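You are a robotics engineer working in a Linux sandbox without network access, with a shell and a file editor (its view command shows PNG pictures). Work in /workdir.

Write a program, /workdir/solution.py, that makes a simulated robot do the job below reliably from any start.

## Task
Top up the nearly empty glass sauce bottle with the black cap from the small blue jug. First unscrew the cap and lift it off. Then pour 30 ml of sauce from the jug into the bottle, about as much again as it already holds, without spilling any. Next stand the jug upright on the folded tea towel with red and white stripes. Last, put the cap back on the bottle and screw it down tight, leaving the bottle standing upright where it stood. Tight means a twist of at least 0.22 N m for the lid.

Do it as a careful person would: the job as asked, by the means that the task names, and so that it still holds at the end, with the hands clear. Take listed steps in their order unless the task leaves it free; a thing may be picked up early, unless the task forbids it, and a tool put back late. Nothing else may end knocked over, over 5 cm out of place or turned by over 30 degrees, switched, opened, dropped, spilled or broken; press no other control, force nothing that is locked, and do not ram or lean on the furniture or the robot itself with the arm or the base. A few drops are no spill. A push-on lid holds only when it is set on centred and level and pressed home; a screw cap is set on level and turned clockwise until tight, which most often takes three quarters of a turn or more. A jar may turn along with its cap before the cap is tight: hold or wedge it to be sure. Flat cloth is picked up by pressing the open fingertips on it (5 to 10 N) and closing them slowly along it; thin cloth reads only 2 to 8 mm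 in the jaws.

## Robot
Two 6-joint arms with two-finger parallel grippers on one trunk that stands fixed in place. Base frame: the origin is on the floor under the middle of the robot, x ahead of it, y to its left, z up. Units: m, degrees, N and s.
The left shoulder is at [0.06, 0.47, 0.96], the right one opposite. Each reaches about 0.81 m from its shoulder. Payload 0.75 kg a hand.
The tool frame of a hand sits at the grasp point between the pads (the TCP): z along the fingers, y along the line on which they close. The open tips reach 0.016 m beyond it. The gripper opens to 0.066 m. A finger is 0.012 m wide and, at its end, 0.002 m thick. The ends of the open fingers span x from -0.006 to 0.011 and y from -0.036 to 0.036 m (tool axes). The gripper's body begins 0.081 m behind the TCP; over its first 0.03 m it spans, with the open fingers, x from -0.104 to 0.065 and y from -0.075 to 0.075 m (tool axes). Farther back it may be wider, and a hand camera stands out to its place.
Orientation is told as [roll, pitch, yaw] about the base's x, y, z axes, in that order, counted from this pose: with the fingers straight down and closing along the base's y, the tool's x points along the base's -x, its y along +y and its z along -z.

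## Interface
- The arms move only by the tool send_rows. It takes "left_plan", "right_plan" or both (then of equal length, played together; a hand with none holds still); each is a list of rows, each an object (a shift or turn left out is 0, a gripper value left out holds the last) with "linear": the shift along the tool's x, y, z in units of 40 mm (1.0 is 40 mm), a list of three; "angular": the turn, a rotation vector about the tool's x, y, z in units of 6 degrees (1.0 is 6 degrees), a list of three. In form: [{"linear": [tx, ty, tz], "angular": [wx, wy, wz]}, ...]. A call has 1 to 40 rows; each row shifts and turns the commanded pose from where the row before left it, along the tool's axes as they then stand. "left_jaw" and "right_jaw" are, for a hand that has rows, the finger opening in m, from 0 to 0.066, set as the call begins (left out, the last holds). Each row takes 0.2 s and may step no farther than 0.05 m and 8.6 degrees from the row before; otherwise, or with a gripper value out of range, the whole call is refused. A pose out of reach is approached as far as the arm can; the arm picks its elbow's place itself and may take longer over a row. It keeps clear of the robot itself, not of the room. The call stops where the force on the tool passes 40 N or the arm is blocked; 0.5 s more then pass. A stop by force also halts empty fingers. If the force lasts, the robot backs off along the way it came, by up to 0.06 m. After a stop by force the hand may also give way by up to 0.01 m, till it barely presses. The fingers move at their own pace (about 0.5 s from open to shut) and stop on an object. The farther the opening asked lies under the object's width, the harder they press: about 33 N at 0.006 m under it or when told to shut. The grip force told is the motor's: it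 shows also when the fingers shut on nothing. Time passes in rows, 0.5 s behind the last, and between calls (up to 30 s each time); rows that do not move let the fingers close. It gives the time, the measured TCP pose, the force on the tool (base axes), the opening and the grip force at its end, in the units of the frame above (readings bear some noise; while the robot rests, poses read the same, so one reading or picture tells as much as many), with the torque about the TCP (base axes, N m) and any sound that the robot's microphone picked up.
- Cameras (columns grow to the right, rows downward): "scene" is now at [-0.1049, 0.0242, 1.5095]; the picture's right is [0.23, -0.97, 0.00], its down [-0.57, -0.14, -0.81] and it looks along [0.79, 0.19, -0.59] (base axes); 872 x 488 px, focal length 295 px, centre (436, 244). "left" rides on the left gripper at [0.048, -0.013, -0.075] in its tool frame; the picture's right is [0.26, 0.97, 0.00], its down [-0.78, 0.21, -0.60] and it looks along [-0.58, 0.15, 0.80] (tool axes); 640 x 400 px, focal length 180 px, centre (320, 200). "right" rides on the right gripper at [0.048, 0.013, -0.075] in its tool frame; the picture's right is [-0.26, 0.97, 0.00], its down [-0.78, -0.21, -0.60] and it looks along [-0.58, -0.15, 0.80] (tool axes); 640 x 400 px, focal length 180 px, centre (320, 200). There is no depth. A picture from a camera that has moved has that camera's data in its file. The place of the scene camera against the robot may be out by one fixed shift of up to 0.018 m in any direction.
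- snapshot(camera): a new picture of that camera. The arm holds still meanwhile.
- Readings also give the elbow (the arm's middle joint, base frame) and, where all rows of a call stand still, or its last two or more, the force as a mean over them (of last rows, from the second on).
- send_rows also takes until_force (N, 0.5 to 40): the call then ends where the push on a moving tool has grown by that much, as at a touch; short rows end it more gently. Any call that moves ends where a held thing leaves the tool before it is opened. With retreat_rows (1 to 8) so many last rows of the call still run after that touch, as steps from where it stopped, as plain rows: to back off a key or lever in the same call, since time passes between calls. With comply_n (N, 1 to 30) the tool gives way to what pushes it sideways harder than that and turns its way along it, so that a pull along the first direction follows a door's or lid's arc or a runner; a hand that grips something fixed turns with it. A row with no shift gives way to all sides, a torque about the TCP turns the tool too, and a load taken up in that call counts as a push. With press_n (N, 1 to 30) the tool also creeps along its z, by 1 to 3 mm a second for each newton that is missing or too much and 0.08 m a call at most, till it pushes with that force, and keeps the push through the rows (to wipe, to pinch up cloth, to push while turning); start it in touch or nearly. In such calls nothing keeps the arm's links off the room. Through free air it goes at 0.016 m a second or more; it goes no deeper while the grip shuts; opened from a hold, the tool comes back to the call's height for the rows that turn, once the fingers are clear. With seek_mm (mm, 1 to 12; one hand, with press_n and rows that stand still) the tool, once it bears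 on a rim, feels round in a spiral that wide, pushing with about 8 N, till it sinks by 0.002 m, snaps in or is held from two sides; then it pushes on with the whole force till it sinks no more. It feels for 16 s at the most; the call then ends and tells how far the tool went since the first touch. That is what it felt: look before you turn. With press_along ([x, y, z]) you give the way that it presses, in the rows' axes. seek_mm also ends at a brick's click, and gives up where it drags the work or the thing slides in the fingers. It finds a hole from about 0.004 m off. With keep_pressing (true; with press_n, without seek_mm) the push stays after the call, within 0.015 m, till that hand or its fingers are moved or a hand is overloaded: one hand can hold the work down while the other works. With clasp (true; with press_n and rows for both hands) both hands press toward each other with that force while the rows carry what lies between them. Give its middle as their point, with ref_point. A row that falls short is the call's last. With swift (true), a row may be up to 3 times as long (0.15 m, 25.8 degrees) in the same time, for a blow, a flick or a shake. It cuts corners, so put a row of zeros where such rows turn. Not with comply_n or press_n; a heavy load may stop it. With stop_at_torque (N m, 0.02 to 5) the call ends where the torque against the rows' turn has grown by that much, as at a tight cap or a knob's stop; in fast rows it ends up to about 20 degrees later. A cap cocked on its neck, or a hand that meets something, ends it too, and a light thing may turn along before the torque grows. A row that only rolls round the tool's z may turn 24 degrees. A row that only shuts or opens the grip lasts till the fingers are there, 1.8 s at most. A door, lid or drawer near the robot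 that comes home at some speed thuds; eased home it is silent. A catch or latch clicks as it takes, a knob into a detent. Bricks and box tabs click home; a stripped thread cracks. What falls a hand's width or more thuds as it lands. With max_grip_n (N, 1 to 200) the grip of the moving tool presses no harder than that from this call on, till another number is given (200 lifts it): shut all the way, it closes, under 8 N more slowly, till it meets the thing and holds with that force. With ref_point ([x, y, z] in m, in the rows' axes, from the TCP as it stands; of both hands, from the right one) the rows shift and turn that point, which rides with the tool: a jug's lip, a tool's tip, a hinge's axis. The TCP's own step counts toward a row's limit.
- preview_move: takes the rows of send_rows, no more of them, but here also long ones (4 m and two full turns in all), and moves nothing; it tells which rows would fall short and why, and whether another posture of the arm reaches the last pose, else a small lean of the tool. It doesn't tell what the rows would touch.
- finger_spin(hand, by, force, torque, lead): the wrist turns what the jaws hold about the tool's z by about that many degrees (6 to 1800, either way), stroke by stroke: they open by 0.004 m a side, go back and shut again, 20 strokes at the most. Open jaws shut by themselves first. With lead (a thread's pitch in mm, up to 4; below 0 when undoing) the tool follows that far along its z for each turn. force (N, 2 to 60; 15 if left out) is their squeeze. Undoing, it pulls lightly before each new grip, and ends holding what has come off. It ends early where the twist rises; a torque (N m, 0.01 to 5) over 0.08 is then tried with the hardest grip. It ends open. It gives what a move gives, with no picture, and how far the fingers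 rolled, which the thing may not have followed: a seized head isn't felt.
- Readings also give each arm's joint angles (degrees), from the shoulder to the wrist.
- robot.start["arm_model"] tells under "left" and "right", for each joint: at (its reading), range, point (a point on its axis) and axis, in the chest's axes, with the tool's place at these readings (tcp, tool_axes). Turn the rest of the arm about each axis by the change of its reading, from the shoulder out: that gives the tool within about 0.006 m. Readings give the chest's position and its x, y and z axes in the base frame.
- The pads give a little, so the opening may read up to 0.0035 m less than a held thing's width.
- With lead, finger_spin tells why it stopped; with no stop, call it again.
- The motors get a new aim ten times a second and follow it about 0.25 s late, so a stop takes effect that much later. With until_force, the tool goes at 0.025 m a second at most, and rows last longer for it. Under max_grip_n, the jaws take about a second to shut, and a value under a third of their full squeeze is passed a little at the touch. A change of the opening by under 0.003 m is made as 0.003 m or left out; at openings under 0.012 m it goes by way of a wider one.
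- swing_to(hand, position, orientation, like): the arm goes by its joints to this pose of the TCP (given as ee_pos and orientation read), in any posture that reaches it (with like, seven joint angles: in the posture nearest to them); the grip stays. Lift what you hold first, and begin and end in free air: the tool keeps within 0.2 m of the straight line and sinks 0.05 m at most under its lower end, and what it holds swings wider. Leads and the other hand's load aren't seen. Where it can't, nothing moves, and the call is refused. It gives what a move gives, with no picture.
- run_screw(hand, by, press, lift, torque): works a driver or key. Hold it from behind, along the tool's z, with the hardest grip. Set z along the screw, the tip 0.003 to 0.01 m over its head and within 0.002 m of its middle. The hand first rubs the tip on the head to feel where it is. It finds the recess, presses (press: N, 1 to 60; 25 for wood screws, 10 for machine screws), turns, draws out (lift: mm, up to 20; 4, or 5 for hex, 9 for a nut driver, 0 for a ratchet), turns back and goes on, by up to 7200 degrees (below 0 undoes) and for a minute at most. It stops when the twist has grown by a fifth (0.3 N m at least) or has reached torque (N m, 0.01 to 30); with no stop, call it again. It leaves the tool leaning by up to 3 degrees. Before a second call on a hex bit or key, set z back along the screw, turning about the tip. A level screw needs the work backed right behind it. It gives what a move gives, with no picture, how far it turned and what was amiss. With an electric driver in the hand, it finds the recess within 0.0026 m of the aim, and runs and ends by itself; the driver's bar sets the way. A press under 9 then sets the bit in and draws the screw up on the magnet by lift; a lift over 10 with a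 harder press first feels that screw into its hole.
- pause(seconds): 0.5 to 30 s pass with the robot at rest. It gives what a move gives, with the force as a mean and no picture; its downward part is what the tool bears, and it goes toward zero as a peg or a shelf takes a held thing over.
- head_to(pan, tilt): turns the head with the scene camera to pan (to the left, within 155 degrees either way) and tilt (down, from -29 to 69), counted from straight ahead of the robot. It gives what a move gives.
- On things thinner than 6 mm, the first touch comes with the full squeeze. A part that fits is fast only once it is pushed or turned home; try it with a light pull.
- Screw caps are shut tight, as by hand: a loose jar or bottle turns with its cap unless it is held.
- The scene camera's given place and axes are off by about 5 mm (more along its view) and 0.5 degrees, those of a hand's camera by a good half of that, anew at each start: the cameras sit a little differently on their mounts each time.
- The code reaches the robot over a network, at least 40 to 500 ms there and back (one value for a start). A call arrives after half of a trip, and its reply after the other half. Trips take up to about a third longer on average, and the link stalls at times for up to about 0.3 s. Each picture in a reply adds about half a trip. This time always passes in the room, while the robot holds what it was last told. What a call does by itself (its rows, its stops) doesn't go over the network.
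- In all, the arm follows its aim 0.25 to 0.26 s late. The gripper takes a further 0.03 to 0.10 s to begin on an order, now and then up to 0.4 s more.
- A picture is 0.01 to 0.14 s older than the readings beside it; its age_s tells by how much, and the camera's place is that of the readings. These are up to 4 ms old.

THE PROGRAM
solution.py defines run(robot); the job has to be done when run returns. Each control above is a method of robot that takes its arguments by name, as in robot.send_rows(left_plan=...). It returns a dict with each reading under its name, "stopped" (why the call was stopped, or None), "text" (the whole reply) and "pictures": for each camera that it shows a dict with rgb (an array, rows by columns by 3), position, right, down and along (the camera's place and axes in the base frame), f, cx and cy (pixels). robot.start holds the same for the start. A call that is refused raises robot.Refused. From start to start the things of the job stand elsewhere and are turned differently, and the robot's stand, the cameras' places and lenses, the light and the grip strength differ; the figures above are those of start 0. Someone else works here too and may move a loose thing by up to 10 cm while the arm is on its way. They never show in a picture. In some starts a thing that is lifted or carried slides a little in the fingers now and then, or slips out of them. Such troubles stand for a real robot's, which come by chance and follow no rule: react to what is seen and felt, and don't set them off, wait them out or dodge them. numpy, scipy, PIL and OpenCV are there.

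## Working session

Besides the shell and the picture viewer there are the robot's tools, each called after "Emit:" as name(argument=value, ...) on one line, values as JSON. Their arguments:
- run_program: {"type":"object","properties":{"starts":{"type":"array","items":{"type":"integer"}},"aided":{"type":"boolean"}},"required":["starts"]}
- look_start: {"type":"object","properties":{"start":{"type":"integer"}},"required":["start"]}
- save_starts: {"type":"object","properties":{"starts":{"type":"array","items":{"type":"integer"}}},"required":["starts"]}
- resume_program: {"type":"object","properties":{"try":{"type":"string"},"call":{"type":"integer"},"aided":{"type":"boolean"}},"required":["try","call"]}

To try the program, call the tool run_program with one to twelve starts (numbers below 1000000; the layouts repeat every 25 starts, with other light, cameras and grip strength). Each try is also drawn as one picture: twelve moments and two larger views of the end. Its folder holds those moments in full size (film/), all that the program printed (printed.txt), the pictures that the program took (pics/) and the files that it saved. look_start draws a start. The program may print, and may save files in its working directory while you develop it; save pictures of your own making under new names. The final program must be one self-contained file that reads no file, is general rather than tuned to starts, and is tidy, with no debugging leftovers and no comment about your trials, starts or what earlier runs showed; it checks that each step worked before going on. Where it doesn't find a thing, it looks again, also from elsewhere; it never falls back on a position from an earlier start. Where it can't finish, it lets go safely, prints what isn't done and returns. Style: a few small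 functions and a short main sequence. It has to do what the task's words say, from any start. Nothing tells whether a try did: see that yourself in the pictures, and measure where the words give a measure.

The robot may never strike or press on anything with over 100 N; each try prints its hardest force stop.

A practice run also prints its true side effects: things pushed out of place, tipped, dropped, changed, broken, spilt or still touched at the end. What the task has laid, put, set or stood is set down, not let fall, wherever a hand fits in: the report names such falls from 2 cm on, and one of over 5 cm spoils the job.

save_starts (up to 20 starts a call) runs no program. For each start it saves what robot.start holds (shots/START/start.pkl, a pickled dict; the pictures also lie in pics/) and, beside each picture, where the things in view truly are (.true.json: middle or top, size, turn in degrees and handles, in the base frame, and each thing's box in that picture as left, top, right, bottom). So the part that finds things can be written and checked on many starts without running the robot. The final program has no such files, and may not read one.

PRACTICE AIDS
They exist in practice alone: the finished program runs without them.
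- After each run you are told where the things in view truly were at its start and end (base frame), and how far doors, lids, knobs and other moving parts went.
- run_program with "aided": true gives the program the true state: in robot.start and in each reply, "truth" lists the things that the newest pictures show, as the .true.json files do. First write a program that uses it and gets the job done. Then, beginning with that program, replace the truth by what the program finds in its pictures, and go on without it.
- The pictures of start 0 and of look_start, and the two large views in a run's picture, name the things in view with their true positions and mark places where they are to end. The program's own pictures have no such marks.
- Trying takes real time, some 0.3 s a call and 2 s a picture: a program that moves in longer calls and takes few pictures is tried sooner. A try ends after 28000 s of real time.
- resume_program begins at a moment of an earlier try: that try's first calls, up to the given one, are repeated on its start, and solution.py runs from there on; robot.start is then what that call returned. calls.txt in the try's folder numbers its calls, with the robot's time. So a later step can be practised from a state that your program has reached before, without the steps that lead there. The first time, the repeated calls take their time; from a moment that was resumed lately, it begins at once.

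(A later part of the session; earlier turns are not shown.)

```bash
cd /workdir; wc -l src/*; ls runs | tail -15; cat src/g_job*
```

```text
  188 src/a_geom.py
  127 src/b_vis.py
  206 src/c_fit.py
   92 src/d_scene.py
  189 src/e_hand.py
  317 src/f_plan.py
  571 src/g_job.py
 1690 total
034_start34
034_start39
034_start4
035_start103
035_start106
035_start107
035_start109
035_start112
035_start115
035_start116
035_start119
035_start121
035_start122
035_start123
035_start124
# ---------------------------------------------------------------- finding, taking and setting down

def scene(job):
    return View(job.robot.snapshot(camera='scene')['pictures']['scene'])


def pictures(job):
    """Pictures of the counter: from the head, from the head turned, then from an empty hand."""
    yield scene(job)
    for pan in (32, -12, 10):
        job.robot.head_to(pan=pan, tilt=40)
        yield scene(job)
    for hand in (job.left, job.right):
        if hand.held is None:
            hand.swing(shift(0.38, 0.16 * hand.side, 1.2) @ pointing(-30 * hand.side, 40))
            view = hand.look()
            hand.swing(hand.home)
            yield view


def seek(job, shape, name):
    """Where a thing stands, and the head's picture of the counter. Near where it was left, a fainter fit will do."""
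    for count, view in enumerate(pictures(job)):
        found = [search(view, shape)]
        if name in job.places:
            pose, quality = search(view, shape, job.places[name])
            found.append((pose, quality + 0.045))
        pose, quality = best(found)
        if quality > 0.27:
            job.places[name] = origin(pose)
            if distance_transform_edt(find_towel(view), CELL)[cells(origin(pose))] > 0.012:
                pose = search(view, shape, origin(pose) + [0, 0, TOWEL])[0]
            return pose, view if count < 4 else scene(job)
    raise Trouble(f'the {name} is not to be seen on the counter')


def bottle_now(job):
    return bottle_shape(job.level, capped=job.capped)


def approach(hand, shape, guess, least):
    """A first look at a thing from near by."""
    pose = hand.find(shape, guess, 0.04, 7, 20, least)
    if norm(middle_of(shape, pose) - middle_of(shape, guess)) > 0.055:
        raise Trouble(f'what the {hand.name} hand came for has moved')
    return pose


def take(hand, shape, guess, grip, width, backs, least=0.19):
    """Home in on a thing that is in view and shut on it; grip gives the tool's pose for a pose of the thing."""
    pose = approach(hand, shape, guess, least)
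    for back, loose, tilt in zip(backs, (0.015, 0.006), (4, 2)):
        hand.move(grip(pose) @ shift(z=-back), 0.003)
        pose = hand.find(shape, pose, loose, tilt, least=least)
    hand.move(grip(pose), 0.0015, 0.01)
    held = inv(hand.pose) @ pose
    if abs(hand.grip(0) - width) > 0.003:
        raise Trouble(f'the {hand.name} hand did not get a proper hold')
    hand.held = held
    return pose


def grasp(job, hand, shape, seen, grip, width, backs, opening=OPEN):
    """Shut on a thing that the head has seen on the counter; gives its pose by this hand's readings."""
    hand.travel(outlook(hand.side, grip(seen)), opening)
    pose = take(hand, shape, job.drift @ seen, grip, width, backs, 0.22)
    job.drift = at(origin(pose - seen))
    return pose


def lift_off(hand, shape):
    """Raise a thing a little, and put it back if it does not sit firmly."""
    stood, grasped, width = hand.load, hand.held, hand.opening
    hand.climb(raised(hand.side, hand.pose, steps(0, 0.035, 0.006)))
    hand.check(shape)
    slid = hand.held @ inv(grasped)
    if norm(origin(slid)) > 0.01 or norm(spin(slid)[:2]) > 16 or abs(hand.opening - width) > 0.0025:
        set_down(hand, stood @ inv(hand.held), 0.04)
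        raise Trouble(f'what the {hand.name} hand lifted slid in its fingers')


def hoist(job, hand, height):
    rise = COUNTER + job.drift[2, 3] + height - hand.load[2, 3]
    if rise > 0.01:
        hand.climb(raised(hand.side, hand.pose, steps(0, rise, 0.018), 0))


def land(hand):
    """Sink till the hand no longer follows, and leave its load there."""
    path, lags = hand.ladder(raised(hand.side, hand.pose, -0.005 * np.arange(1, 20))), []
    for step in zip(path, path[1:]):
        hand.follow(step, rest=False)
        lags.append(hand.pose[2, 3] - forward(hand.side, step[1])[2, 3])
        if lags[-1] > min(lags) + 0.008:
            hand.relax()
            hand.let_go()
            return hand.travel(hand.home)
    raise Trouble(f'the {hand.name} hand finds nothing to set its thing on')


def lower(hand, tool):
    hand.climb(raised(hand.side, tool, steps((hand.pose - tool)[2, 3], 0.045, 0.018)))
    land(hand)


def set_down(hand, tool, height):
    hand.haul(raised(hand.side, tool, height), 0.022, 4.5)
    lower(hand, tool)


def put_down(job, hand):
    """Stand what a hand holds anywhere on the bare counter."""
    hoist(job, hand, 0.22)
    grip = inv(hand.held)
    set_down(hand, job.drift @ plan_anywhere(Survey(scene(job)), hand.side, grip) @ grip, 0.2)


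def park(job):
    """Take what the right hand holds out of the head's view of the counter."""
    right = job.right
    if norm(origin(right.load - ASIDE)) > 0.05:
        if right.load[2, 3] < COUNTER + 0.18:
            hoist(job, right, 0.22)
        right.haul(parked(inv(right.held)))


def fetch_by_neck(job):
    """The left hand lifts the shut bottle."""
    shape = bottle_now(job)
    seen, view = seek(job, shape, 'bottle')
    heading, dip = plan_bottle_pick(Survey(view, [(shape, seen)]), seen)
    stood = grasp(job, job.left, shape, seen, lambda pose: upright(pose) @ neck_grip(heading, dip), 0.024, [0.05])
    job.first = job.first or SimpleNamespace(seen=seen, stood=stood, heading=heading, dip=dip)
    lift_off(job.left, shape)
    hoist(job, job.left, 0.135)


def fetch_by_body(job):
    """The right hand lifts the bottle, anew if that has slid down to its shoulder."""
    if job.right.held is not None and job.right.opening < 0.042:
        job.right.check(bottle_now(job))
        put_down(job, job.right)
    if job.right.held is None:
        shape = bottle_now(job)
        seen, view = seek(job, shape, 'bottle')
        heading = plan_body_pick(Survey(view, [(shape, seen)], jug_posts(job.jug)), seen)
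        grasp(job, job.right, shape, seen, lambda pose: upright(pose) @ body_grip(heading), 0.046, (0.085, 0.05))
        lift_off(job.right, shape)
        park(job)


def fetch_jug(job):
    """The right hand lifts the jug by its handle."""
    if job.right.held is None:
        seen, view = seek(job, JUG, 'jug')
        job.side = plan_handle(Survey(view, [(JUG, seen)]), seen)
        grasp(job, job.right, JUG, seen, lambda pose: pose @ handle_grip(job.side), 0.009, (0.06, 0.03), 0.032)
        lift_off(job.right, JUG)
    park(job)


# ---------------------------------------------------------------- the cap

def offer(job):
    """Hold the bottle aslant, its top toward the left hand; gives its shape with the sauce lying level."""
    right = job.right
    if lean(right.load) < 15:
        right.move(right.holding(STATION, 90), 0.01)
        right.move(right.holding(TILTED, 90))
    shape = bottle_shape(job.level, right.load[2, :3], job.capped)
    right.check(shape[job.capped:])
    return shape


def grip_cap(job, roll):
    """Shut the left hand on the cap, which is on the bottle."""
    left, right = job.left, job.right
    left.swing(TILTED @ cap_grip(roll) @ shift(0.04, 0, -0.095), 0.048)
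    shape = offer(job)
    bottle = approach(left, shape, right.load, 0.19)
    if inverse(LEFT, upright(bottle) @ cap_grip(roll) @ shift(z=-0.05))[ELBOW] < 45:
        nearer = blend(upright(bottle), TILTED, 0.8) @ inv(upright(bottle))
        right.move(nearer @ right.pose, 0.01)
        bottle = nearer @ bottle
    take(left, shape, bottle, lambda pose: upright(pose) @ cap_grip(roll), 0.0285, (0.05, 0.027))
    left.check(shape)
    hold_cap(left, turn(x=180) @ upright(turn(x=180) @ left.held @ shift(z=0.1558)))


def hold_cap(left, held):
    """Note where the middle of the cap's open end is in the hand."""
    left.held, left.cover = held, [apply(held, piece) for piece in LID[1].pieces]


def check_cap(left):
    """See how far the cap has slid in the fingers."""
    view = left.look()
    view.pose, view.clear = left.eye, np.ones_like(view.clear)
    guesses = [shift(x, 0, z) @ left.held for x, z in product((-0.003, 0, 0.003), np.arange(-0.002, 0.013, 0.002))]
    held, quality = best(fit([view], LID, guess, guess, [0.005, 3e-4, 0.01, 0.3, 5, 0.3]) for guess in guesses)
    if quality > 0.28:
        hold_cap(left, held)


def withdraw(job):
    """Draw the left hand away from the bottle, with the cap if a light pull shows it loose."""
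    left, right = job.left, job.right
    before = inv(right.pose) @ left.pose
    left.follow(left.trace([left.pose @ shift(z=-0.014)], 0.004, 2))
    job.capped = bool((inv(right.pose @ before) @ left.pose)[2, 3] > -0.007 or left.opening < 0.02)
    if job.capped:
        left.relax()
        left.let_go()
    else:
        left.move(left.pose @ shift(z=-0.05), 0.01, 0.01)


def seat_cap(job, across):
    """Hook the cap's lower edge over the neck, tip it on, and leave it there if the thread takes it."""
    left, right = job.left, job.right

    def over(bottle, ahead, height, tilt):
        return upright(bottle) @ turn(z=90) @ shift(ahead / 1000, across, MOUTH + height / 1000) @ turn(y=tilt) @ inv(left.held)

    def feel(*keys):
        left.follow(left.trace([over(bottle, *key) for key in keys], 0.002, 2), rest=False)
        return [1000 * ((inv(base) @ left.load)[2, 3] - MOUTH) for base in (bottle, right.pose @ link)]

    if lean(right.load) < 15:
        left.swing(over(TILTED, 5, 80, 22))
    check_cap(left)
    shape, bottle = offer(job), right.load
    for height, loose, tilt in ((45, 0.03, 7), (20, 0.008, 3), (12, 0.004, 2)):
        left.move(over(bottle, 5, height, 22), 0.002)
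        bottle = left.find(shape, bottle, loose, tilt, least=0.19)
    link = inv(right.pose) @ bottle
    left.move(over(bottle, 5, 10, 22), 0.001)
    touch, rim = feel((5, -6, 22))
    sunk = rim - feel((5, touch + 2, 22), (-6, touch + 1.5, 22), (-5, touch - 4, 0), (-1, touch - 12, 0))[1]
    job.turned = 0
    if sunk > 1:
        twist(job, -160, step=6, stop_at_torque=0.35)
        left.relax()
    withdraw(job)


def twist(job, to, **options):
    """Turn the cap till the last joint has an angle; gives whether the cap stopped that, and how far it went."""
    start = job.left.joints[5]
    stopped = job.left.roll(to, **options)
    job.turned += start - job.left.joints[5]
    return stopped and job.left.held is not None, start - job.left.joints[5]


def tighten(job):
    """Turn the cap clockwise; gives whether it resisted twice at the same place."""
    for count in range(5):
        stopped, angle = twist(job, -160, step=6, stop_at_torque=0.35)
        if not stopped or (count and angle < 30):
            return stopped
    return False


# ---------------------------------------------------------------- the sauce

FIRST_LEVEL, WANTED, SHORTFALL, PER_MM, PER_DEGREE = 24, 30, 3.5, 1.51, 4


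def lacking(job):
    """How many millilitres are still to be poured."""
    return WANTED - PER_MM * (job.level - FIRST_LEVEL)


class Pour:
    """The jug over the open bottle, watched by the left hand. Pictures and the jug are told from the bottle's foot."""

    def __init__(self, job, seen, heading):
        self.job, self.left, self.right, self.heading = job, job.left, job.right, heading
        self.bottle, self.base, self.held = job.drift @ seen, upright(job.drift @ seen), job.right.held
        self.start, self.first, self.tilt, self.goal = job.level, None, 0, None

    @property
    def jug(self):
        return inv(self.base) @ self.right.pose @ self.held

    def tool(self, *stage):
        return self.base @ pouring(self.heading, *stage) @ inv(self.held)

    def steer(self, tilt, *offsets):
        tool = self.tool(tilt, *offsets)
        self.right.move(tool, 0.002, 0.01, 2)
        self.tilt, self.goal = tilt, inverse(RIGHT, tool)

    def tip(self, by):
        """Turn the jug about its lip, with no rest in which the stream could break off."""
        path = [self.goal, *inverse(RIGHT, self.tool(steps(self.tilt, self.tilt + by, 4)))]
        self.right.correct(0.4 * (self.goal - self.right.joints))
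        self.tilt, self.goal = self.tilt + by, path[-1]
        self.right.follow(path, rest=False)

    def look(self, lookout=None):
        """A picture from where the left hand is, or from a lookout."""
        if lookout is not None and norm(origin(upright(self.bottle) @ lookout - self.left.pose)) > 0.015:
            self.left.move(upright(self.bottle) @ lookout, 0.01)
        view = self.left.look()
        if lookout is not None:
            self.bottle = self.left.find(bottle_now(self.job), self.bottle, 0.01, 4, view=view)
        view.pose = inv(upright(self.bottle)) @ view.pose
        return view

    def align(self, lookouts, loose, tilt):
        """Find the jug from two heights, as one picture does not tell how far away it is."""
        views = [self.look(lookout) for lookout in lookouts]
        jug = self.left.find(JUG, self.jug, loose, tilt, tilt, view=views[0])
        depths = np.outer(np.linspace(-0.02, 0.02, 9), views[0].ray(views[0].project(middle_of(JUG, jug))))
        jug, quality = best(fit(views, JUG, guess, jug, [0.02] * 3 + [10] * 3) for guess in at(depths) @ jug)
        if quality < 0.22:
            raise Trouble('the two pictures of the jug do not agree')
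        self.base = at(apply(self.right.pose @ self.held, LIP) - apply(jug, LIP))
        self.held, self.first = inv(self.right.pose) @ self.base @ jug, views[-1]

    def track(self, view):
        """Correct the lip's place across the line of sight."""
        jug, quality = fit([view], JUG, self.jug, self.jug, [0.005] * 3 + [2.5] * 3)
        lip = apply(jug if quality > 0.24 else self.left.find(JUG, self.jug, 0.005, 2.5, 2.5, view=view), LIP)
        miss, sight = lip - apply(self.jug, LIP), view.ray(view.project(lip))
        miss -= sight * (miss @ sight)
        if norm(miss) > 0.008:
            raise Trouble('the jug has slid in the fingers')
        self.base = at(-miss) @ self.base

    def watch(self):
        """Read the sauce's level and follow the lip; gives how much has run since the last look."""
        job, view, bottle = self.job, self.look(), inv(upright(self.bottle)) @ self.bottle
        noise, before = register(view, self.first), lacking(job)
        if fit([view], bottle_now(job), bottle, bottle, [0.001] * 3 + [0.5] * 3)[1] < 0.15:
            raise Trouble('the bottle is no longer under the spout')
        job.level = gauge(view, self.first, bearing(bottle[:3, 0]), self.start, noise)
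        self.track(view)
        return before - lacking(job)

    def dose(self, slack):
        """Tilt on till enough has run or is on its way, or till more sauce is dammed up at the lip than is lacking.

        A stream does not stop at once, so a level that seems to stand still is not believed.
        """
        job = self.job
        self.steer(job.brim - 4 if job.brim else 36)
        self.watch()
        due, run = lacking(job), 0
        try:
            while due > 0.5 + 0.85 * run and self.tilt < (job.brim or 60) + slack + due / PER_DEGREE:
                self.tip(np.clip((due - run) / 12, 0.6, 2))
                job.brim = self.tilt if self.watch() > 1.2 else job.brim
                run = max(due - lacking(job), 0.75 * run)
                due, run = due - run, min(run, 6)
        finally:
            self.tip(max(-14, 32 - self.tilt))
            job.robot.pause(seconds=2)
            self.watch()

    def fill(self):
        for slack in np.arange(0, 8, 1.5):
            self.dose(slack)
            if lacking(self.job) < SHORTFALL:
                return
        raise Trouble('the jug gives no more sauce')

    def leave(self):
        """Right the jug, and take both hands away."""
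        if self.right.held is not None and self.tilt:
            self.right.move(self.tool(*APPROACH[0]), 0.02, 0.015, 4)
            self.right.move(ready(self.base, self.heading, inv(self.held)), 0.02)
            park(self.job)
        self.left.travel(WAITING)


def find_pour(job):
    """Where the open bottle stands, the spout's heading for it, and the left hand's lookouts."""
    seen, view = seek(job, bottle_now(job), 'bottle')
    return seen, *plan_pour(Survey(view, [(bottle_now(job), seen)]), job.left.eye, seen, job.side)


# ---------------------------------------------------------------- the steps of the job

def lift_bottle(job):
    """take up the bottle"""
    left, right = job.left, job.right
    if right.held is None:
        if left.held is None:
            fetch_by_neck(job)
        label = -bearing(inv(left.held)[:3, 2])
        left.haul(left.holding(STATION, -55 + np.clip(wrap(-40 - label), -30, 40)))
        right.swing(STATION @ body_grip(90) @ shift(z=-0.12))
        take(right, BOTTLE[2:], left.load, lambda pose: upright(pose) @ body_grip(90), 0.046, [0.06])
        left.let_go(0.1)
        left.swing(left.home)
    right.check(BOTTLE[1:])
    right.haul(parked(inv(right.held)))


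def move_jug(job):
    """stand the jug where the right hand can take its handle"""
    left = job.left
    if left.held is None:
        seen, view = seek(job, JUG, 'jug')
        survey = Survey(view, [(JUG, seen)])
        grip, job.jug = plan_jug_move(survey, left.eye, inv(job.right.held), seen)
        job.height = plan_height(survey, grip, seen, job.jug)
        grasp(job, left, JUG, seen, lambda pose: pose @ grip, 0.06, (0.085, 0.055))
        lift_off(left, JUG)
    hoist(job, left, job.height)
    set_down(left, job.drift @ job.jug @ inv(left.held), job.height)
    job.jug, view = seek(job, JUG, 'jug')
    job.side = plan_handle(Survey(view, [(JUG, job.jug)]), job.jug, BENT - 3)


def unscrew(job):
    """unscrew the cap and lift it off"""
    left, right = job.left, job.right
    if job.capped:
        fetch_by_body(job)
        grip_cap(job, 160)
        left.roll(160)
        withdraw(job)
    if job.capped:
        raise Trouble('the cap is still on')
    left.swing(WAITING)
    right.move(right.holding(STATION, 90), 0.01)
    right.haul(parked(inv(right.held)))


def stand_bottle(job):
    """stand the open bottle near the jug"""
    right = job.right
    fetch_by_body(job)
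    park(job)
    right.check(bottle_now(job))
    job.jug, view = seek(job, JUG, 'jug')
    job.side = plan_handle(Survey(view, [(JUG, job.jug)]), job.jug)
    place, job.heading = plan_stand(Survey(view), job.left.eye, inv(right.held), job.jug, job.side)
    job.places['bottle'] = np.r_[origin(place)[:2], COUNTER]
    set_down(right, right.holding(at(0.7 * origin(job.drift)) @ place, job.heading), 0.2)
    find_pour(job)


def pour(job):
    """pour 30 ml into the bottle"""
    fetch_jug(job)
    if lacking(job) < SHORTFALL:
        return job.left.travel(WAITING)
    seen, heading, (low, high) = find_pour(job)
    stream = Pour(job, seen, heading)
    try:
        job.left.travel(stream.base @ high)
        stream.bottle = approach(job.left, bottle_now(job), stream.bottle, 0.22)
        job.right.move(ready(stream.base, heading, inv(stream.held)), 0.01)
        stream.steer(*APPROACH[0])
        stream.align((low, high), 0.03, 10)
        stream.steer(*APPROACH[1])
        stream.align((high, low), 0.008, 4)
        stream.fill()
    finally:
        stream.leave()


def rest_jug(job):
    """stand the jug on the towel"""
    right = job.right
    fetch_jug(job)
    right.check(JUG)
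    bottle, view = seek(job, bottle_now(job), 'bottle')
    survey = Survey(view, posts=bottle_posts(bottle))
    place = plan_rest(survey, inv(right.held), around(upright(bottle), body_grip(job.heading), BOTTLE_GIRTH))
    tool = job.drift @ place @ inv(right.held)
    right.haul(raised(RIGHT, tool, 0.19), 0.022, 4.5)
    towel = find_towel(scene(job))
    if (towel & survey.towel).any() and (towel & ~survey.towel).sum() > 0.2 * survey.towel.sum():
        raise Trouble('the towel has moved')
    lower(right, tool)
    job.jug, quality = search(scene(job), JUG, origin(place))
    if quality < 0.25 or survey.cloth[cells(origin(job.jug))] < 0.022:
        raise Trouble('the jug does not stand well on the towel')


def screw_on(job):
    """put the cap back on and screw it tight"""
    left = job.left
    fetch_by_body(job)
    if left.held is not None:
        seat_cap(job, next(job.offsets))
        if not job.capped:
            raise Trouble('the cap did not go onto the neck')
    job.capped = True
    grip_cap(job, -160)
    resisted = tighten(job)
    if resisted and job.turned < 150:
        twist(job, 160)
    withdraw(job)
    if not job.capped or job.turned < (150 if resisted else 600):
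        raise Trouble('the cap is not tight')
    left.swing(left.home)


def return_bottle(job):
    """stand the bottle where it stood"""
    left, right, first, shape = job.left, job.right, job.first, bottle_now(job)
    if left.held is None and right.held is None:
        fetch_by_neck(job)
    elif left.held is None:
        right.move(right.holding(STATION, 90), 0.01)
        right.check(shape[1:], 90)
        heading = -55 + np.clip(wrap(bearing(right.load[:3, 0]) - bearing(first.stood[:3, 0]) + first.heading + 55), -30, 40)
        left.swing(shift(z=-0.045) @ STATION @ neck_grip(heading, first.dip) @ shift(z=-0.12), OPEN)
        take(left, shape, right.load, lambda pose: upright(pose) @ neck_grip(heading, first.dip), 0.024, [0.06])
        right.let_go(0.1)
        right.swing(right.home)
        left.check(shape)
    set_down(left, left.holding(upright(first.stood), first.heading), 0.135)
    bottle, quality = search(scene(job), shape, origin(first.seen))
    if quality < 0.22 or norm(origin(bottle - first.seen)) > 0.03:
        raise Trouble('the bottle does not stand where it stood')


STEPS = [lift_bottle, move_jug, unscrew, stand_bottle, pour, rest_jug, screw_on, return_bottle]


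def recover(job):
    """Send the empty hands home, and a hand that has the cap on the bottle."""
    for hand in (job.left, job.right):
        if hand.opening < 0.004 or (job.capped and hand.cover):
            hand.held = None
        if hand.held is None and norm(origin(hand.pose - hand.home)) > 0.04:
            with suppress(Trouble):
                hand.let_go()
            hand.travel(hand.home)


def attempt(step, job):
    """Try a step a few times; gives whether it worked."""
    for _ in range(5):
        try:
            step(job)
            return True
        except (Trouble, job.robot.Refused) as trouble:
            print(f'Trying to {step.__doc__}: {trouble}.')
        with suppress(Trouble, job.robot.Refused):
            recover(job)
    return False


def give_up(job):
    """Stand whatever the hands still hold on the counter."""
    for hand in (job.right, job.left):
        with suppress(Trouble, job.robot.Refused):
            put_down(job, hand)
        with suppress(Trouble, job.robot.Refused):
            if hand.held is not None and hand.load[2, 3] < COUNTER + 0.08:
                land(hand)


def run(robot):
    readings = dict(robot.start)
    job = SimpleNamespace(robot=robot, left=Hand(robot, 'left', readings), right=Hand(robot, 'right', readings),
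                          drift=np.eye(4), places={}, first=None, level=FIRST_LEVEL, brim=None, capped=True,
                          turned=0, offsets=cycle((0, 0.0015, -0.0015, 0.003, -0.003)))
    for count, step in enumerate(STEPS):
        if not attempt(step, job):
            give_up(job)
            return print('Not done:', '; '.join(step.__doc__ for step in STEPS[count:]))
    print('Done.')
```

```bash
cd /workdir; cut -c1-220 runs/035_start122/log.txt | head -150
```

```text
==  lift_bottle at call 0
[1] #0 lift_bottle/fetch_by_neck/seek scene q0.31 [481.  57.] -96 
plan take the bottle [-90, 30] 0.79
[4] #1 lift_bottle/fetch_by_neck/grasp/approach q0.42 [18  8 -9] [ 3 -3 -5] 
[7] #2 lift_bottle/fetch_by_neck/grasp q0.40 [-2 -5 -3] [ 0  0 -1] 
[12] lift_bottle/fetch_by_neck/grasp left grip 0.0238 hot s[498  60 999]y-7.0t0 cream[390 189 965]y1.0t0 lid[ 498   60 1079]y-7.0t0
[14] #3 lift_bottle/fetch_by_neck/lift_off/check q0.33 [-1 -4  2] [0 0 0] 
[18] #4 lift_bottle/approach q0.46 [ 1 -2 10] [ 0  4 -2] 
[21] #5 lift_bottle q0.45 [ 0  1 -2] [ 0  0 -3] 
[26] lift_bottle right grip 0.0454 hot s[ 295   64 1146]y-1.0t3 cream[390 189 965]y1.0t0 lid[ 299   67 1225]y-1.0t3
[27] lift_bottle/let_go left grip 0.0659 hot s[ 294   64 1145]y-1.0t3 cream[390 189 965]y1.0t0 lid[ 298   67 1225]y-1.0t3
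[31] #6 lift_bottle/check q0.34 [ 0  2 -2] [0 0 0] 
==  move_jug at call 32
[33] #7 move_jug/seek scene q0.54 [361. 185.] -178 
plan move the jug [7] 0.31
[36] #8 move_jug/grasp/approach q0.54 [-13 -24  32] [-1 -3 -1] 
[38] #9 move_jug/grasp q0.66 [ 6  3 -9] [ 1 -1 -3] 
[40] #10 move_jug/grasp q0.60 [-3  0 -2] [0 0 0] 
[45] move_jug/grasp left grip 0.059 hot s[ 357 -357 1225]y-41.0t1 cream[393 187 965]y-2.0t0 lid[ 356 -355 1304]y-41.0t1
[47] #11 move_jug/lift_off/check q0.46 [ 0  1 -4] [ 0  1 -4] 
[63] move_jug/set_down/lower/land {} [ 2 -1 -1  0  1  0  0  0  0  1  0  4  9] [-11.6, 12.0, 4.0]
[65] move_jug/set_down/lower/land/let_go left grip 0.0659 hot s[ 356 -357 1225]y-41.0t1 cream[383  23 966]y-104.0t3 lid[ 355 -355 1305]y-41.0t1
[69] #12 move_jug/seek scene q0.51 [374.  41.] 71 
[69] #13 move_jug/seek scene q0.13 [371. 140.] 107 [ 10. -45.  -0.]
plan take the jug's handle [-1] 1.13
==  unscrew at call 69
[75] #14 unscrew/grip_cap/offer/check q0.32 [0 0 0] [0 0 0] 
[76] #15 unscrew/grip_cap/approach q0.29 [ 9 -5  8] [-2 -2  4] 
[77] #16 unscrew/grip_cap/approach q0.30 [0 0 0] [0 0 0] 
[80] #17 unscrew/grip_cap q0.29 [-4  0  0] [0 0 0] 
[82] #18 unscrew/grip_cap q0.29 [-2  0  1] [0 0 0] 
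[84] unscrew/grip_cap left grip 0.0284 hot s[ 278   79 1124]y3.0t32 cream[380  24 965]y-107.0t0 lid[ 258  115 1191]y3.0t32
[85] #19 unscrew/grip_cap/check q0.31 [0 0 0] [-1  0  0] 
[88] withdraw {} capped False turned 0 hot s[ 279   78 1123]y4.0t32 cream[380  24 965]y-107.0t0 lid[ 238  146 1250]y-43.0t30
==  stand_bottle at call 91
[92] #20 stand_bottle/check q0.31 [-1 -1  0] [-2  1  0] 
[93] #21 stand_bottle/seek scene q0.51 [374.  41.] 71 
[93] #22 stand_bottle/seek scene q0.51 [374.  41.] 71 [-0. -0.  0.]
plan take the jug's handle [-1] 1.25
plan stand the bottle [132] 0.32
[107] stand_bottle/set_down/lower/land {} [ 2  1  1  0  0  0  0 -1 -1  1  5 10] [-14.1, -4.2, 15.9]
[109] stand_bottle/set_down/lower/land/let_go right grip 0.0659 hot s[ 336 -204  999]y10.0t0 cream[380  24 965]y-107.0t0 lid[ 265  276 1208]y-142.0t2
[113] #23 stand_bottle/find_pour/seek scene q0.31 [ 322. -201.] -84 
[113] #24 stand_bottle/find_pour/seek scene q0.31 [ 322. -201.] -84 [ 2. -1.  0.]
plan pour [105, 60, 1, 5] 0.35
==  pour at call 113
[114] #25 pour/fetch_jug/seek scene q0.50 [374.  41.] 71 
[114] #26 pour/fetch_jug/seek scene q0.51 [374.  41.] 71 [-0. -0.  0.]
plan take the jug's handle [-1] 1.24
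[117] #27 pour/fetch_jug/grasp/approach q0.56 [ -7   7 -13] [-1  1  0] 
[119] #28 pour/fetch_jug/grasp q0.45 [ 4  0 -1] [ 0 -1  0] 
[121] #29 pour/fetch_jug/grasp q0.42 [0 0 1] [ 1  0 -1] 
[124] pour/fetch_jug/grasp right grip 0.0083 hot s[ 336 -204  999]y10.0t0 cream[379  23 965]y-108.0t0 lid[ 265  276 1208]y-142.0t2
[126] #30 pour/fetch_jug/lift_off/check q0.31 [ 2 -4  0] [ 7 -2 -2] 
[130] #31 pour/find_pour/seek scene q0.30 [ 322. -201.] -84 
[130] #32 pour/find_pour/seek scene q0.31 [ 322. -201.] -84 [0. 0. 0.]
plan pour [105, 60, 0, 5] 0.42
[132] #33 pour/approach q0.37 [ 8 -3  2] [ 1 -4  0] 
[138] #34 pour/align/align/look/look q0.11 [ 3 -3  5] [-1  1  1] 
[138] #35 pour/align/align/look/look q0.36 [-19   9 -20] [  3   4 -11] 
[140] #37 pour/align/align/look/look q0.13 [-7  0 -1] [ 1 -2 -1] 
[140] #38 pour/align/align/look/look q0.35 [ 18 -11  20] [-3 -4 10] 
[140] #40 pour/align/align q0.59 [-11 -12 -12] [ -8 -10   5] 
  stereo [0.24 0.26 0.28 0.29 0.3  0.3  0.29 0.28 0.23] [[-1, 11], [-1, 8], [0, 2], [0, 0], [0, 0], [0, 0], [0, -1], [2, -6], [5, -11]]
[140] aligned lip [ -7.    0.3 252.5] [  0.7  19.4 233.6] [ 4. 32.  6.] hot s[ 336 -204  999]y10.0t0 cream[ 412 -233 1134]y-6.0t30
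[143] #41 pour/align/align/look/look q0.38 [-1  0  1] [0 0 0] 
[145] #43 pour/align/align/look/look q0.11 [ 0 -2  6] [0 0 0] 
[145] #44 pour/align/align/look/look q0.36 [-17  11 -20] [  3   4 -10] 
[145] #46 pour/align/align q0.55 [5 8 0] [0 2 0] 
  stereo [0.19 0.2  0.34 0.34 0.33 0.29 0.3  0.27 0.24] [[-8, 6], [-4, 3], [0, 0], [0, 0], [0, -1], [2, -6], [2, -6], [3, -8], [5, -12]]
[145] aligned lip [ -3.4  -0.9 200.5] [ -4.5 -11.7 203.7] [ 1. 29.  1.] hot s[ 336 -204  999]y10.0t0 cream[ 418 -218 1098]y-13.0t28
[147] #47 gauge 411.5s tilt 36.0 lean 36.2 true 36 ml 0.0 noise 0.17 lip [  4.6  -1.5 188.4]
[149] #48 gauge 412.7s tilt 38.0 lean 37.7 true 37 ml 0.0 noise 0.16 lip [  6.   -0.9 186.1]
[151] #49 gauge 414.1s tilt 40.0 lean 39.4 true 39 ml 0.0 noise 0.16 lip [  6.6   1.1 184.9]
[153] #50 gauge 415.4s tilt 42.0 lean 41.8 true 41 ml 0.0 noise 0.17 lip [  5.2   0.3 184.6]
[155] #51 gauge 416.7s tilt 44.0 lean 44.0 true 44 ml 0.0 noise 0.18 lip [  3.4   0.1 184.7]
[157] #52 gauge 418.0s tilt 46.0 lean 46.2 true 46 ml 0.0 noise 0.18 lip [  4.4  -1.5 185.1]
[159] #53 gauge 419.2s tilt 48.0 lean 48.0 true 48 ml 0.0 noise 0.17 lip [  4.   -0.1 183.7]
[161] #54 gauge 420.4s tilt 50.0 lean 49.7 true 49 ml 0.0 noise 0.16 lip [  5.    0.3 183.6]
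[163] #55 gauge 421.6s tilt 52.0 lean 51.9 true 51 ml 0.0 noise 0.18 lip [  4.7  -0.2 184.1]
[165] #56 gauge 422.9s tilt 54.0 lean 54.1 true 54 ml 0.0 noise 0.17 lip [  5.3   0.2 183.5]
[167] #57 gauge 424.1s tilt 56.0 lean 56.1 true 55 ml 0.0 noise 0.19 lip [  3.6  -0.2 183.2]
[169] #58 gauge 425.3s tilt 58.0 lean 58.1 true 57 ml 0.0 noise 0.22 lip [  4.5  -0.6 183.5]
[171] #59 gauge 426.5s tilt 60.0 lean 59.9 true 60 ml 0.0 noise 0.24 lip [  4.6   0.8 183.8]
[173] #60 gauge 427.9s tilt 62.0 lean 62.2 true 62 ml 0.0 noise 0.26 lip [  5.2  -0.2 183.5]
[175] #61 gauge 429.4s tilt 64.0 lean 64.2 true 64 ml 11.3 noise 0.26 lip [  4.9  -0.1 183.4]
[177] #62 gauge 430.7s tilt 65.1 lean 65.0 true 64 ml 10.9 noise 0.27 lip [  3.7  -0.1 183.7]
[179] #63 gauge 431.9s tilt 65.9 lean 65.6 true 65 ml 10.6 noise 0.28 lip [  4.7   0.8 184.4]
[181] #64 gauge 433.1s tilt 66.5 lean 66.5 true 66 ml 10.9 noise 0.26 lip [  5.   -0.2 183. ]
[184] #65 gauge 437.9s tilt 52.5 lean 53.1 true 53 ml 10.9 noise 0.23 lip [  4.2   0.3 182. ]
[186] #66 gauge 440.9s tilt 60.0 lean 60.3 true 60 ml 10.6 noise 0.25 lip [  3.4   1.  182.4]
[188] #67 gauge 442.1s tilt 61.6 lean 61.5 true 61 ml 10.6 noise 0.25 lip [  5.1  -1.2 183.4]
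[190] #68 gauge 443.3s tilt 63.2 lean 63.1 true 63 ml 10.6 noise 0.23 lip [  4.9  -0.3 183.4]
[192] #69 gauge 444.7s tilt 64.9 lean 64.7 true 64 ml 3.0 noise 0.26 lip [  4.6  -0.6 182.5]
[194] #70 gauge 446.0s tilt 66.5 lean 66.7 true 66 ml 10.9 noise 0.20 lip [  4.7  -0.1 183.7]
[196] #71 gauge 447.3s tilt 68.0 lean 68.2 true 68 ml 10.6 noise 0.26 lip [  4.6   1.  182.1]
[198] #72 gauge 448.6s tilt 69.6 lean 69.6 true 69 ml 11.3 noise 0.23 lip [  5.6   0.9 183.8]
[200] #73 gauge 449.8s tilt 71.1 lean 71.0 true 70 ml 11.3 noise 0.27 lip [  4.1  -0.2 183.9]
[202] #74 gauge 451.2s tilt 72.6 lean 72.8 true 72 ml 10.9 noise 0.31 lip [  3.9   0.2 183.3]
[205] #75 gauge 456.1s tilt 58.6 lean 59.0 true 58 ml 10.6 noise 0.27 lip [  5.2   1.  180.7]
[207] #76 gauge 458.4s tilt 62.5 lean 62.6 true 62 ml 10.6 noise 0.21 lip [  5.9   0.3 181.6]
[209] #77 gauge 459.6s tilt 64.1 lean 63.7 true 63 ml 10.2 noise 0.23 lip [  5.3   0.8 183.4]
[211] #78 gauge 461.0s tilt 65.7 lean 65.9 true 65 ml 10.6 noise 0.24 lip [  4.2  -0.5 183.2]
[213] #79 gauge 462.3s tilt 67.3 lean 67.2 true 67 ml 10.6 noise 0.25 lip [  5.2   0.5 182.2]
[215] #80 gauge 463.8s tilt 69.0 lean 68.7 true 68 ml 10.2 noise 0.27 lip [  4.4   0.2 182.4]
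[217] #81 gauge 465.0s tilt 70.6 lean 70.6 true 70 ml 11.3 noise 0.22 lip [  4.7   0.  184.1]
[219] #82 gauge 466.3s tilt 72.1 lean 72.4 true 72 ml 3.0 noise 0.22 lip [  4.4   0.3 182.5]
[221] #83 gauge 467.6s tilt 73.5 lean 73.4 true 73 ml 3.0 noise 0.29 lip [  4.5  -1.3 184. ]
[223] #84 gauge 468.9s tilt 75.0 lean 75.0 true 74 ml 3.4 noise 0.26 lip [  4.2   0.2 183.6]
[226] #85 gauge 473.8s tilt 61.0 lean 61.4 true 61 ml 10.6 noise 0.26 lip [  4.6   0.5 182.2]
[228] #86 gauge 475.7s tilt 62.5 lean 63.1 true 62 ml 10.6 noise 0.21 lip [  4.5  -0.  183.3]
[230] #87 gauge 476.9s tilt 64.1 lean 63.7 true 63 ml 10.6 noise 0.21 lip [  3.4  -0.3 182.6]
[232] #88 gauge 478.2s tilt 65.7 lean 65.5 true 65 ml 8.3 noise 0.27 lip [  5.4   0.9 183. ]
[234] #89 gauge 479.6s tilt 67.3 lean 67.3 true 67 ml 7.9 noise 0.24 lip [  4.4   0.4 182.5]
[236] #90 gauge 480.8s tilt 69.0 lean 69.3 true 69 ml 10.9 noise 0.20 lip [  4.3   0.1 181.9]
[238] #91 gauge 482.1s tilt 70.5 lean 70.4 true 70 ml 3.0 noise 0.23 lip [  5.  -1. 185.]
[240] #92 gauge 483.4s tilt 72.1 lean 72.1 true 71 ml 3.0 noise 0.26 lip [  3.3   0.1 182.3]
[242] #93 gauge 484.7s tilt 73.6 lean 73.2 true 73 ml 3.0 noise 0.24 lip [  5.5   0.5 184.4]
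[244] #94 gauge 486.0s tilt 75.1 lean 75.3 true 75 ml 3.8 noise 0.22 lip [  4.9   0.8 182.9]
[246] #95 gauge 487.5s tilt 76.6 lean 76.8 true 76 ml 3.0 noise 0.23 lip [  4.4  -0.3 182.5]
[248] #96 gauge 488.8s tilt 78.1 lean 77.9 true 77 ml 9.1 noise 0.31 lip [  4.5  -0.2 183.7]
[250] #97 gauge 490.1s tilt 79.6 lean 79.5 true 79 ml 11.3 noise 0.27 lip [  4.5   0.5 183.5]
[252] #98 gauge 491.3s tilt 81.1 lean 81.1 true 81 ml 11.7 noise 0.25 lip [  4.5   0.1 183.8]
[254] #99 gauge 492.6s tilt 82.6 lean 82.4 true 82 ml 11.3 noise 0.24 lip [  4.6  -0.6 183.6]
[256] #100 gauge 493.9s tilt 84.1 lean 84.3 true 84 ml 11.3 noise 0.25 lip [  3.3  -0.1 184.3]
[258] #101 gauge 495.2s tilt 85.6 lean 85.6 true 85 ml 11.3 noise 0.24 lip [  5.   -0.7 182.9]
[260] #102 gauge 496.5s tilt 87.1 lean 87.1 true 86 ml 11.7 noise 0.24 lip [  5.1   0.1 183.8]
[262] #103 gauge 497.8s tilt 88.6 lean 88.6 true 88 ml 11.3 noise 0.27 lip [  4.6   0.7 182.7]
[265] #104 gauge 502.6s tilt 74.6 lean 74.8 true 74 ml 10.9 noise 0.20 lip [  4.8   0.4 180.2]
[269] #105 gauge 507.8s tilt 75.6 lean 75.8 true 75 ml 4.2 noise 0.22 lip [  4.7   0.3 184.4]
[271] #106 gauge 509.1s tilt 77.6 lean 77.6 true 77 ml 3.4 noise 0.31 lip [  4.6  -1.5 184.1]
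[273] #107 gauge 510.4s tilt 79.6 lean 79.5 true 79 ml 4.2 noise 0.22 lip [  4.6   0.2 183.2]
[275] #108 gauge 511.7s tilt 81.6 lean 81.4 true 81 ml 3.0 noise 0.25 lip [  5.4   0.3 182. ]
[277] #109 gauge 513.0s tilt 83.6 lean 83.8 true 83 ml 11.7 noise 0.21 lip [  4.5   0.6 181.9]
[279] #110 gauge 514.2s tilt 84.6 lean 84.6 true 84 ml 3.0 noise 0.22 lip [  6.   0. 183.]
[281] #111 gauge 515.5s tilt 85.4 lean 85.4 true 85 ml 3.0 noise 0.28 lip [  5.4  -0.3 182.9]
[283] #112 gauge 516.8s tilt 86.0 lean 86.0 true 85 ml 2.3 noise 0.20 lip [  5.4  -0.9 184. ]
[285] #113 gauge 518.1s tilt 86.6 lean 86.6 true 86 ml 3.0 noise 0.24 lip [  4.8  -0.5 183.6]
[287] #114 gauge 519.4s tilt 87.2 lean 87.3 true 87 ml 3.0 noise 0.26 lip [  4.1  -0.2 184.6]
[289] #115 gauge 520.7s tilt 87.8 lean 87.7 true 87 ml 3.0 noise 0.26 lip [  4.5   0.5 183.2]
[291] #116 gauge 522.0s tilt 88.4 lean 88.5 true 88 ml 3.0 noise 0.25 lip [  3.9  -0.1 183.6]
[293] #117 gauge 523.4s tilt 89.0 lean 89.0 true 88 ml 4.5 noise 0.29 lip [  4.4  -0.4 183.8]
[295] #118 gauge 524.6s tilt 89.6 lean 89.6 true 89 ml 4.5 noise 0.26 lip [  4.2  -0.3 182.3]
[297] #119 gauge 526.0s tilt 90.2 lean 90.1 true 90 ml 10.9 noise 0.22 lip [  4.3   0.3 183. ]
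[299] #120 gauge 527.3s tilt 90.8 lean 90.8 true 90 ml 9.8 noise 0.28 lip [  4.7   0.8 182.3]
[301] #121 gauge 528.7s tilt 91.4 lean 91.5 true 91 ml 10.9 noise 0.25 lip [  4.9   0.1 182.7]
[303] #122 gauge 530.0s tilt 92.0 lean 91.9 true 91 ml 10.9 noise 0.29 lip [  4.2   0.3 182.9]
[305] #123 gauge 531.2s tilt 92.6 lean 92.2 true 92 ml 10.9 noise 0.25 lip [  5.1  -0.8 183.1]
[307] #124 gauge 532.5s tilt 93.2 lean 93.5 true 93 ml 11.3 noise 0.30 lip [  4.2  -0.7 184.2]
[310] #125 gauge 537.4s tilt 79.2 lean 79.6 true 79 ml 10.9 noise 0.24 lip [  3.3   0.3 179. ]
```

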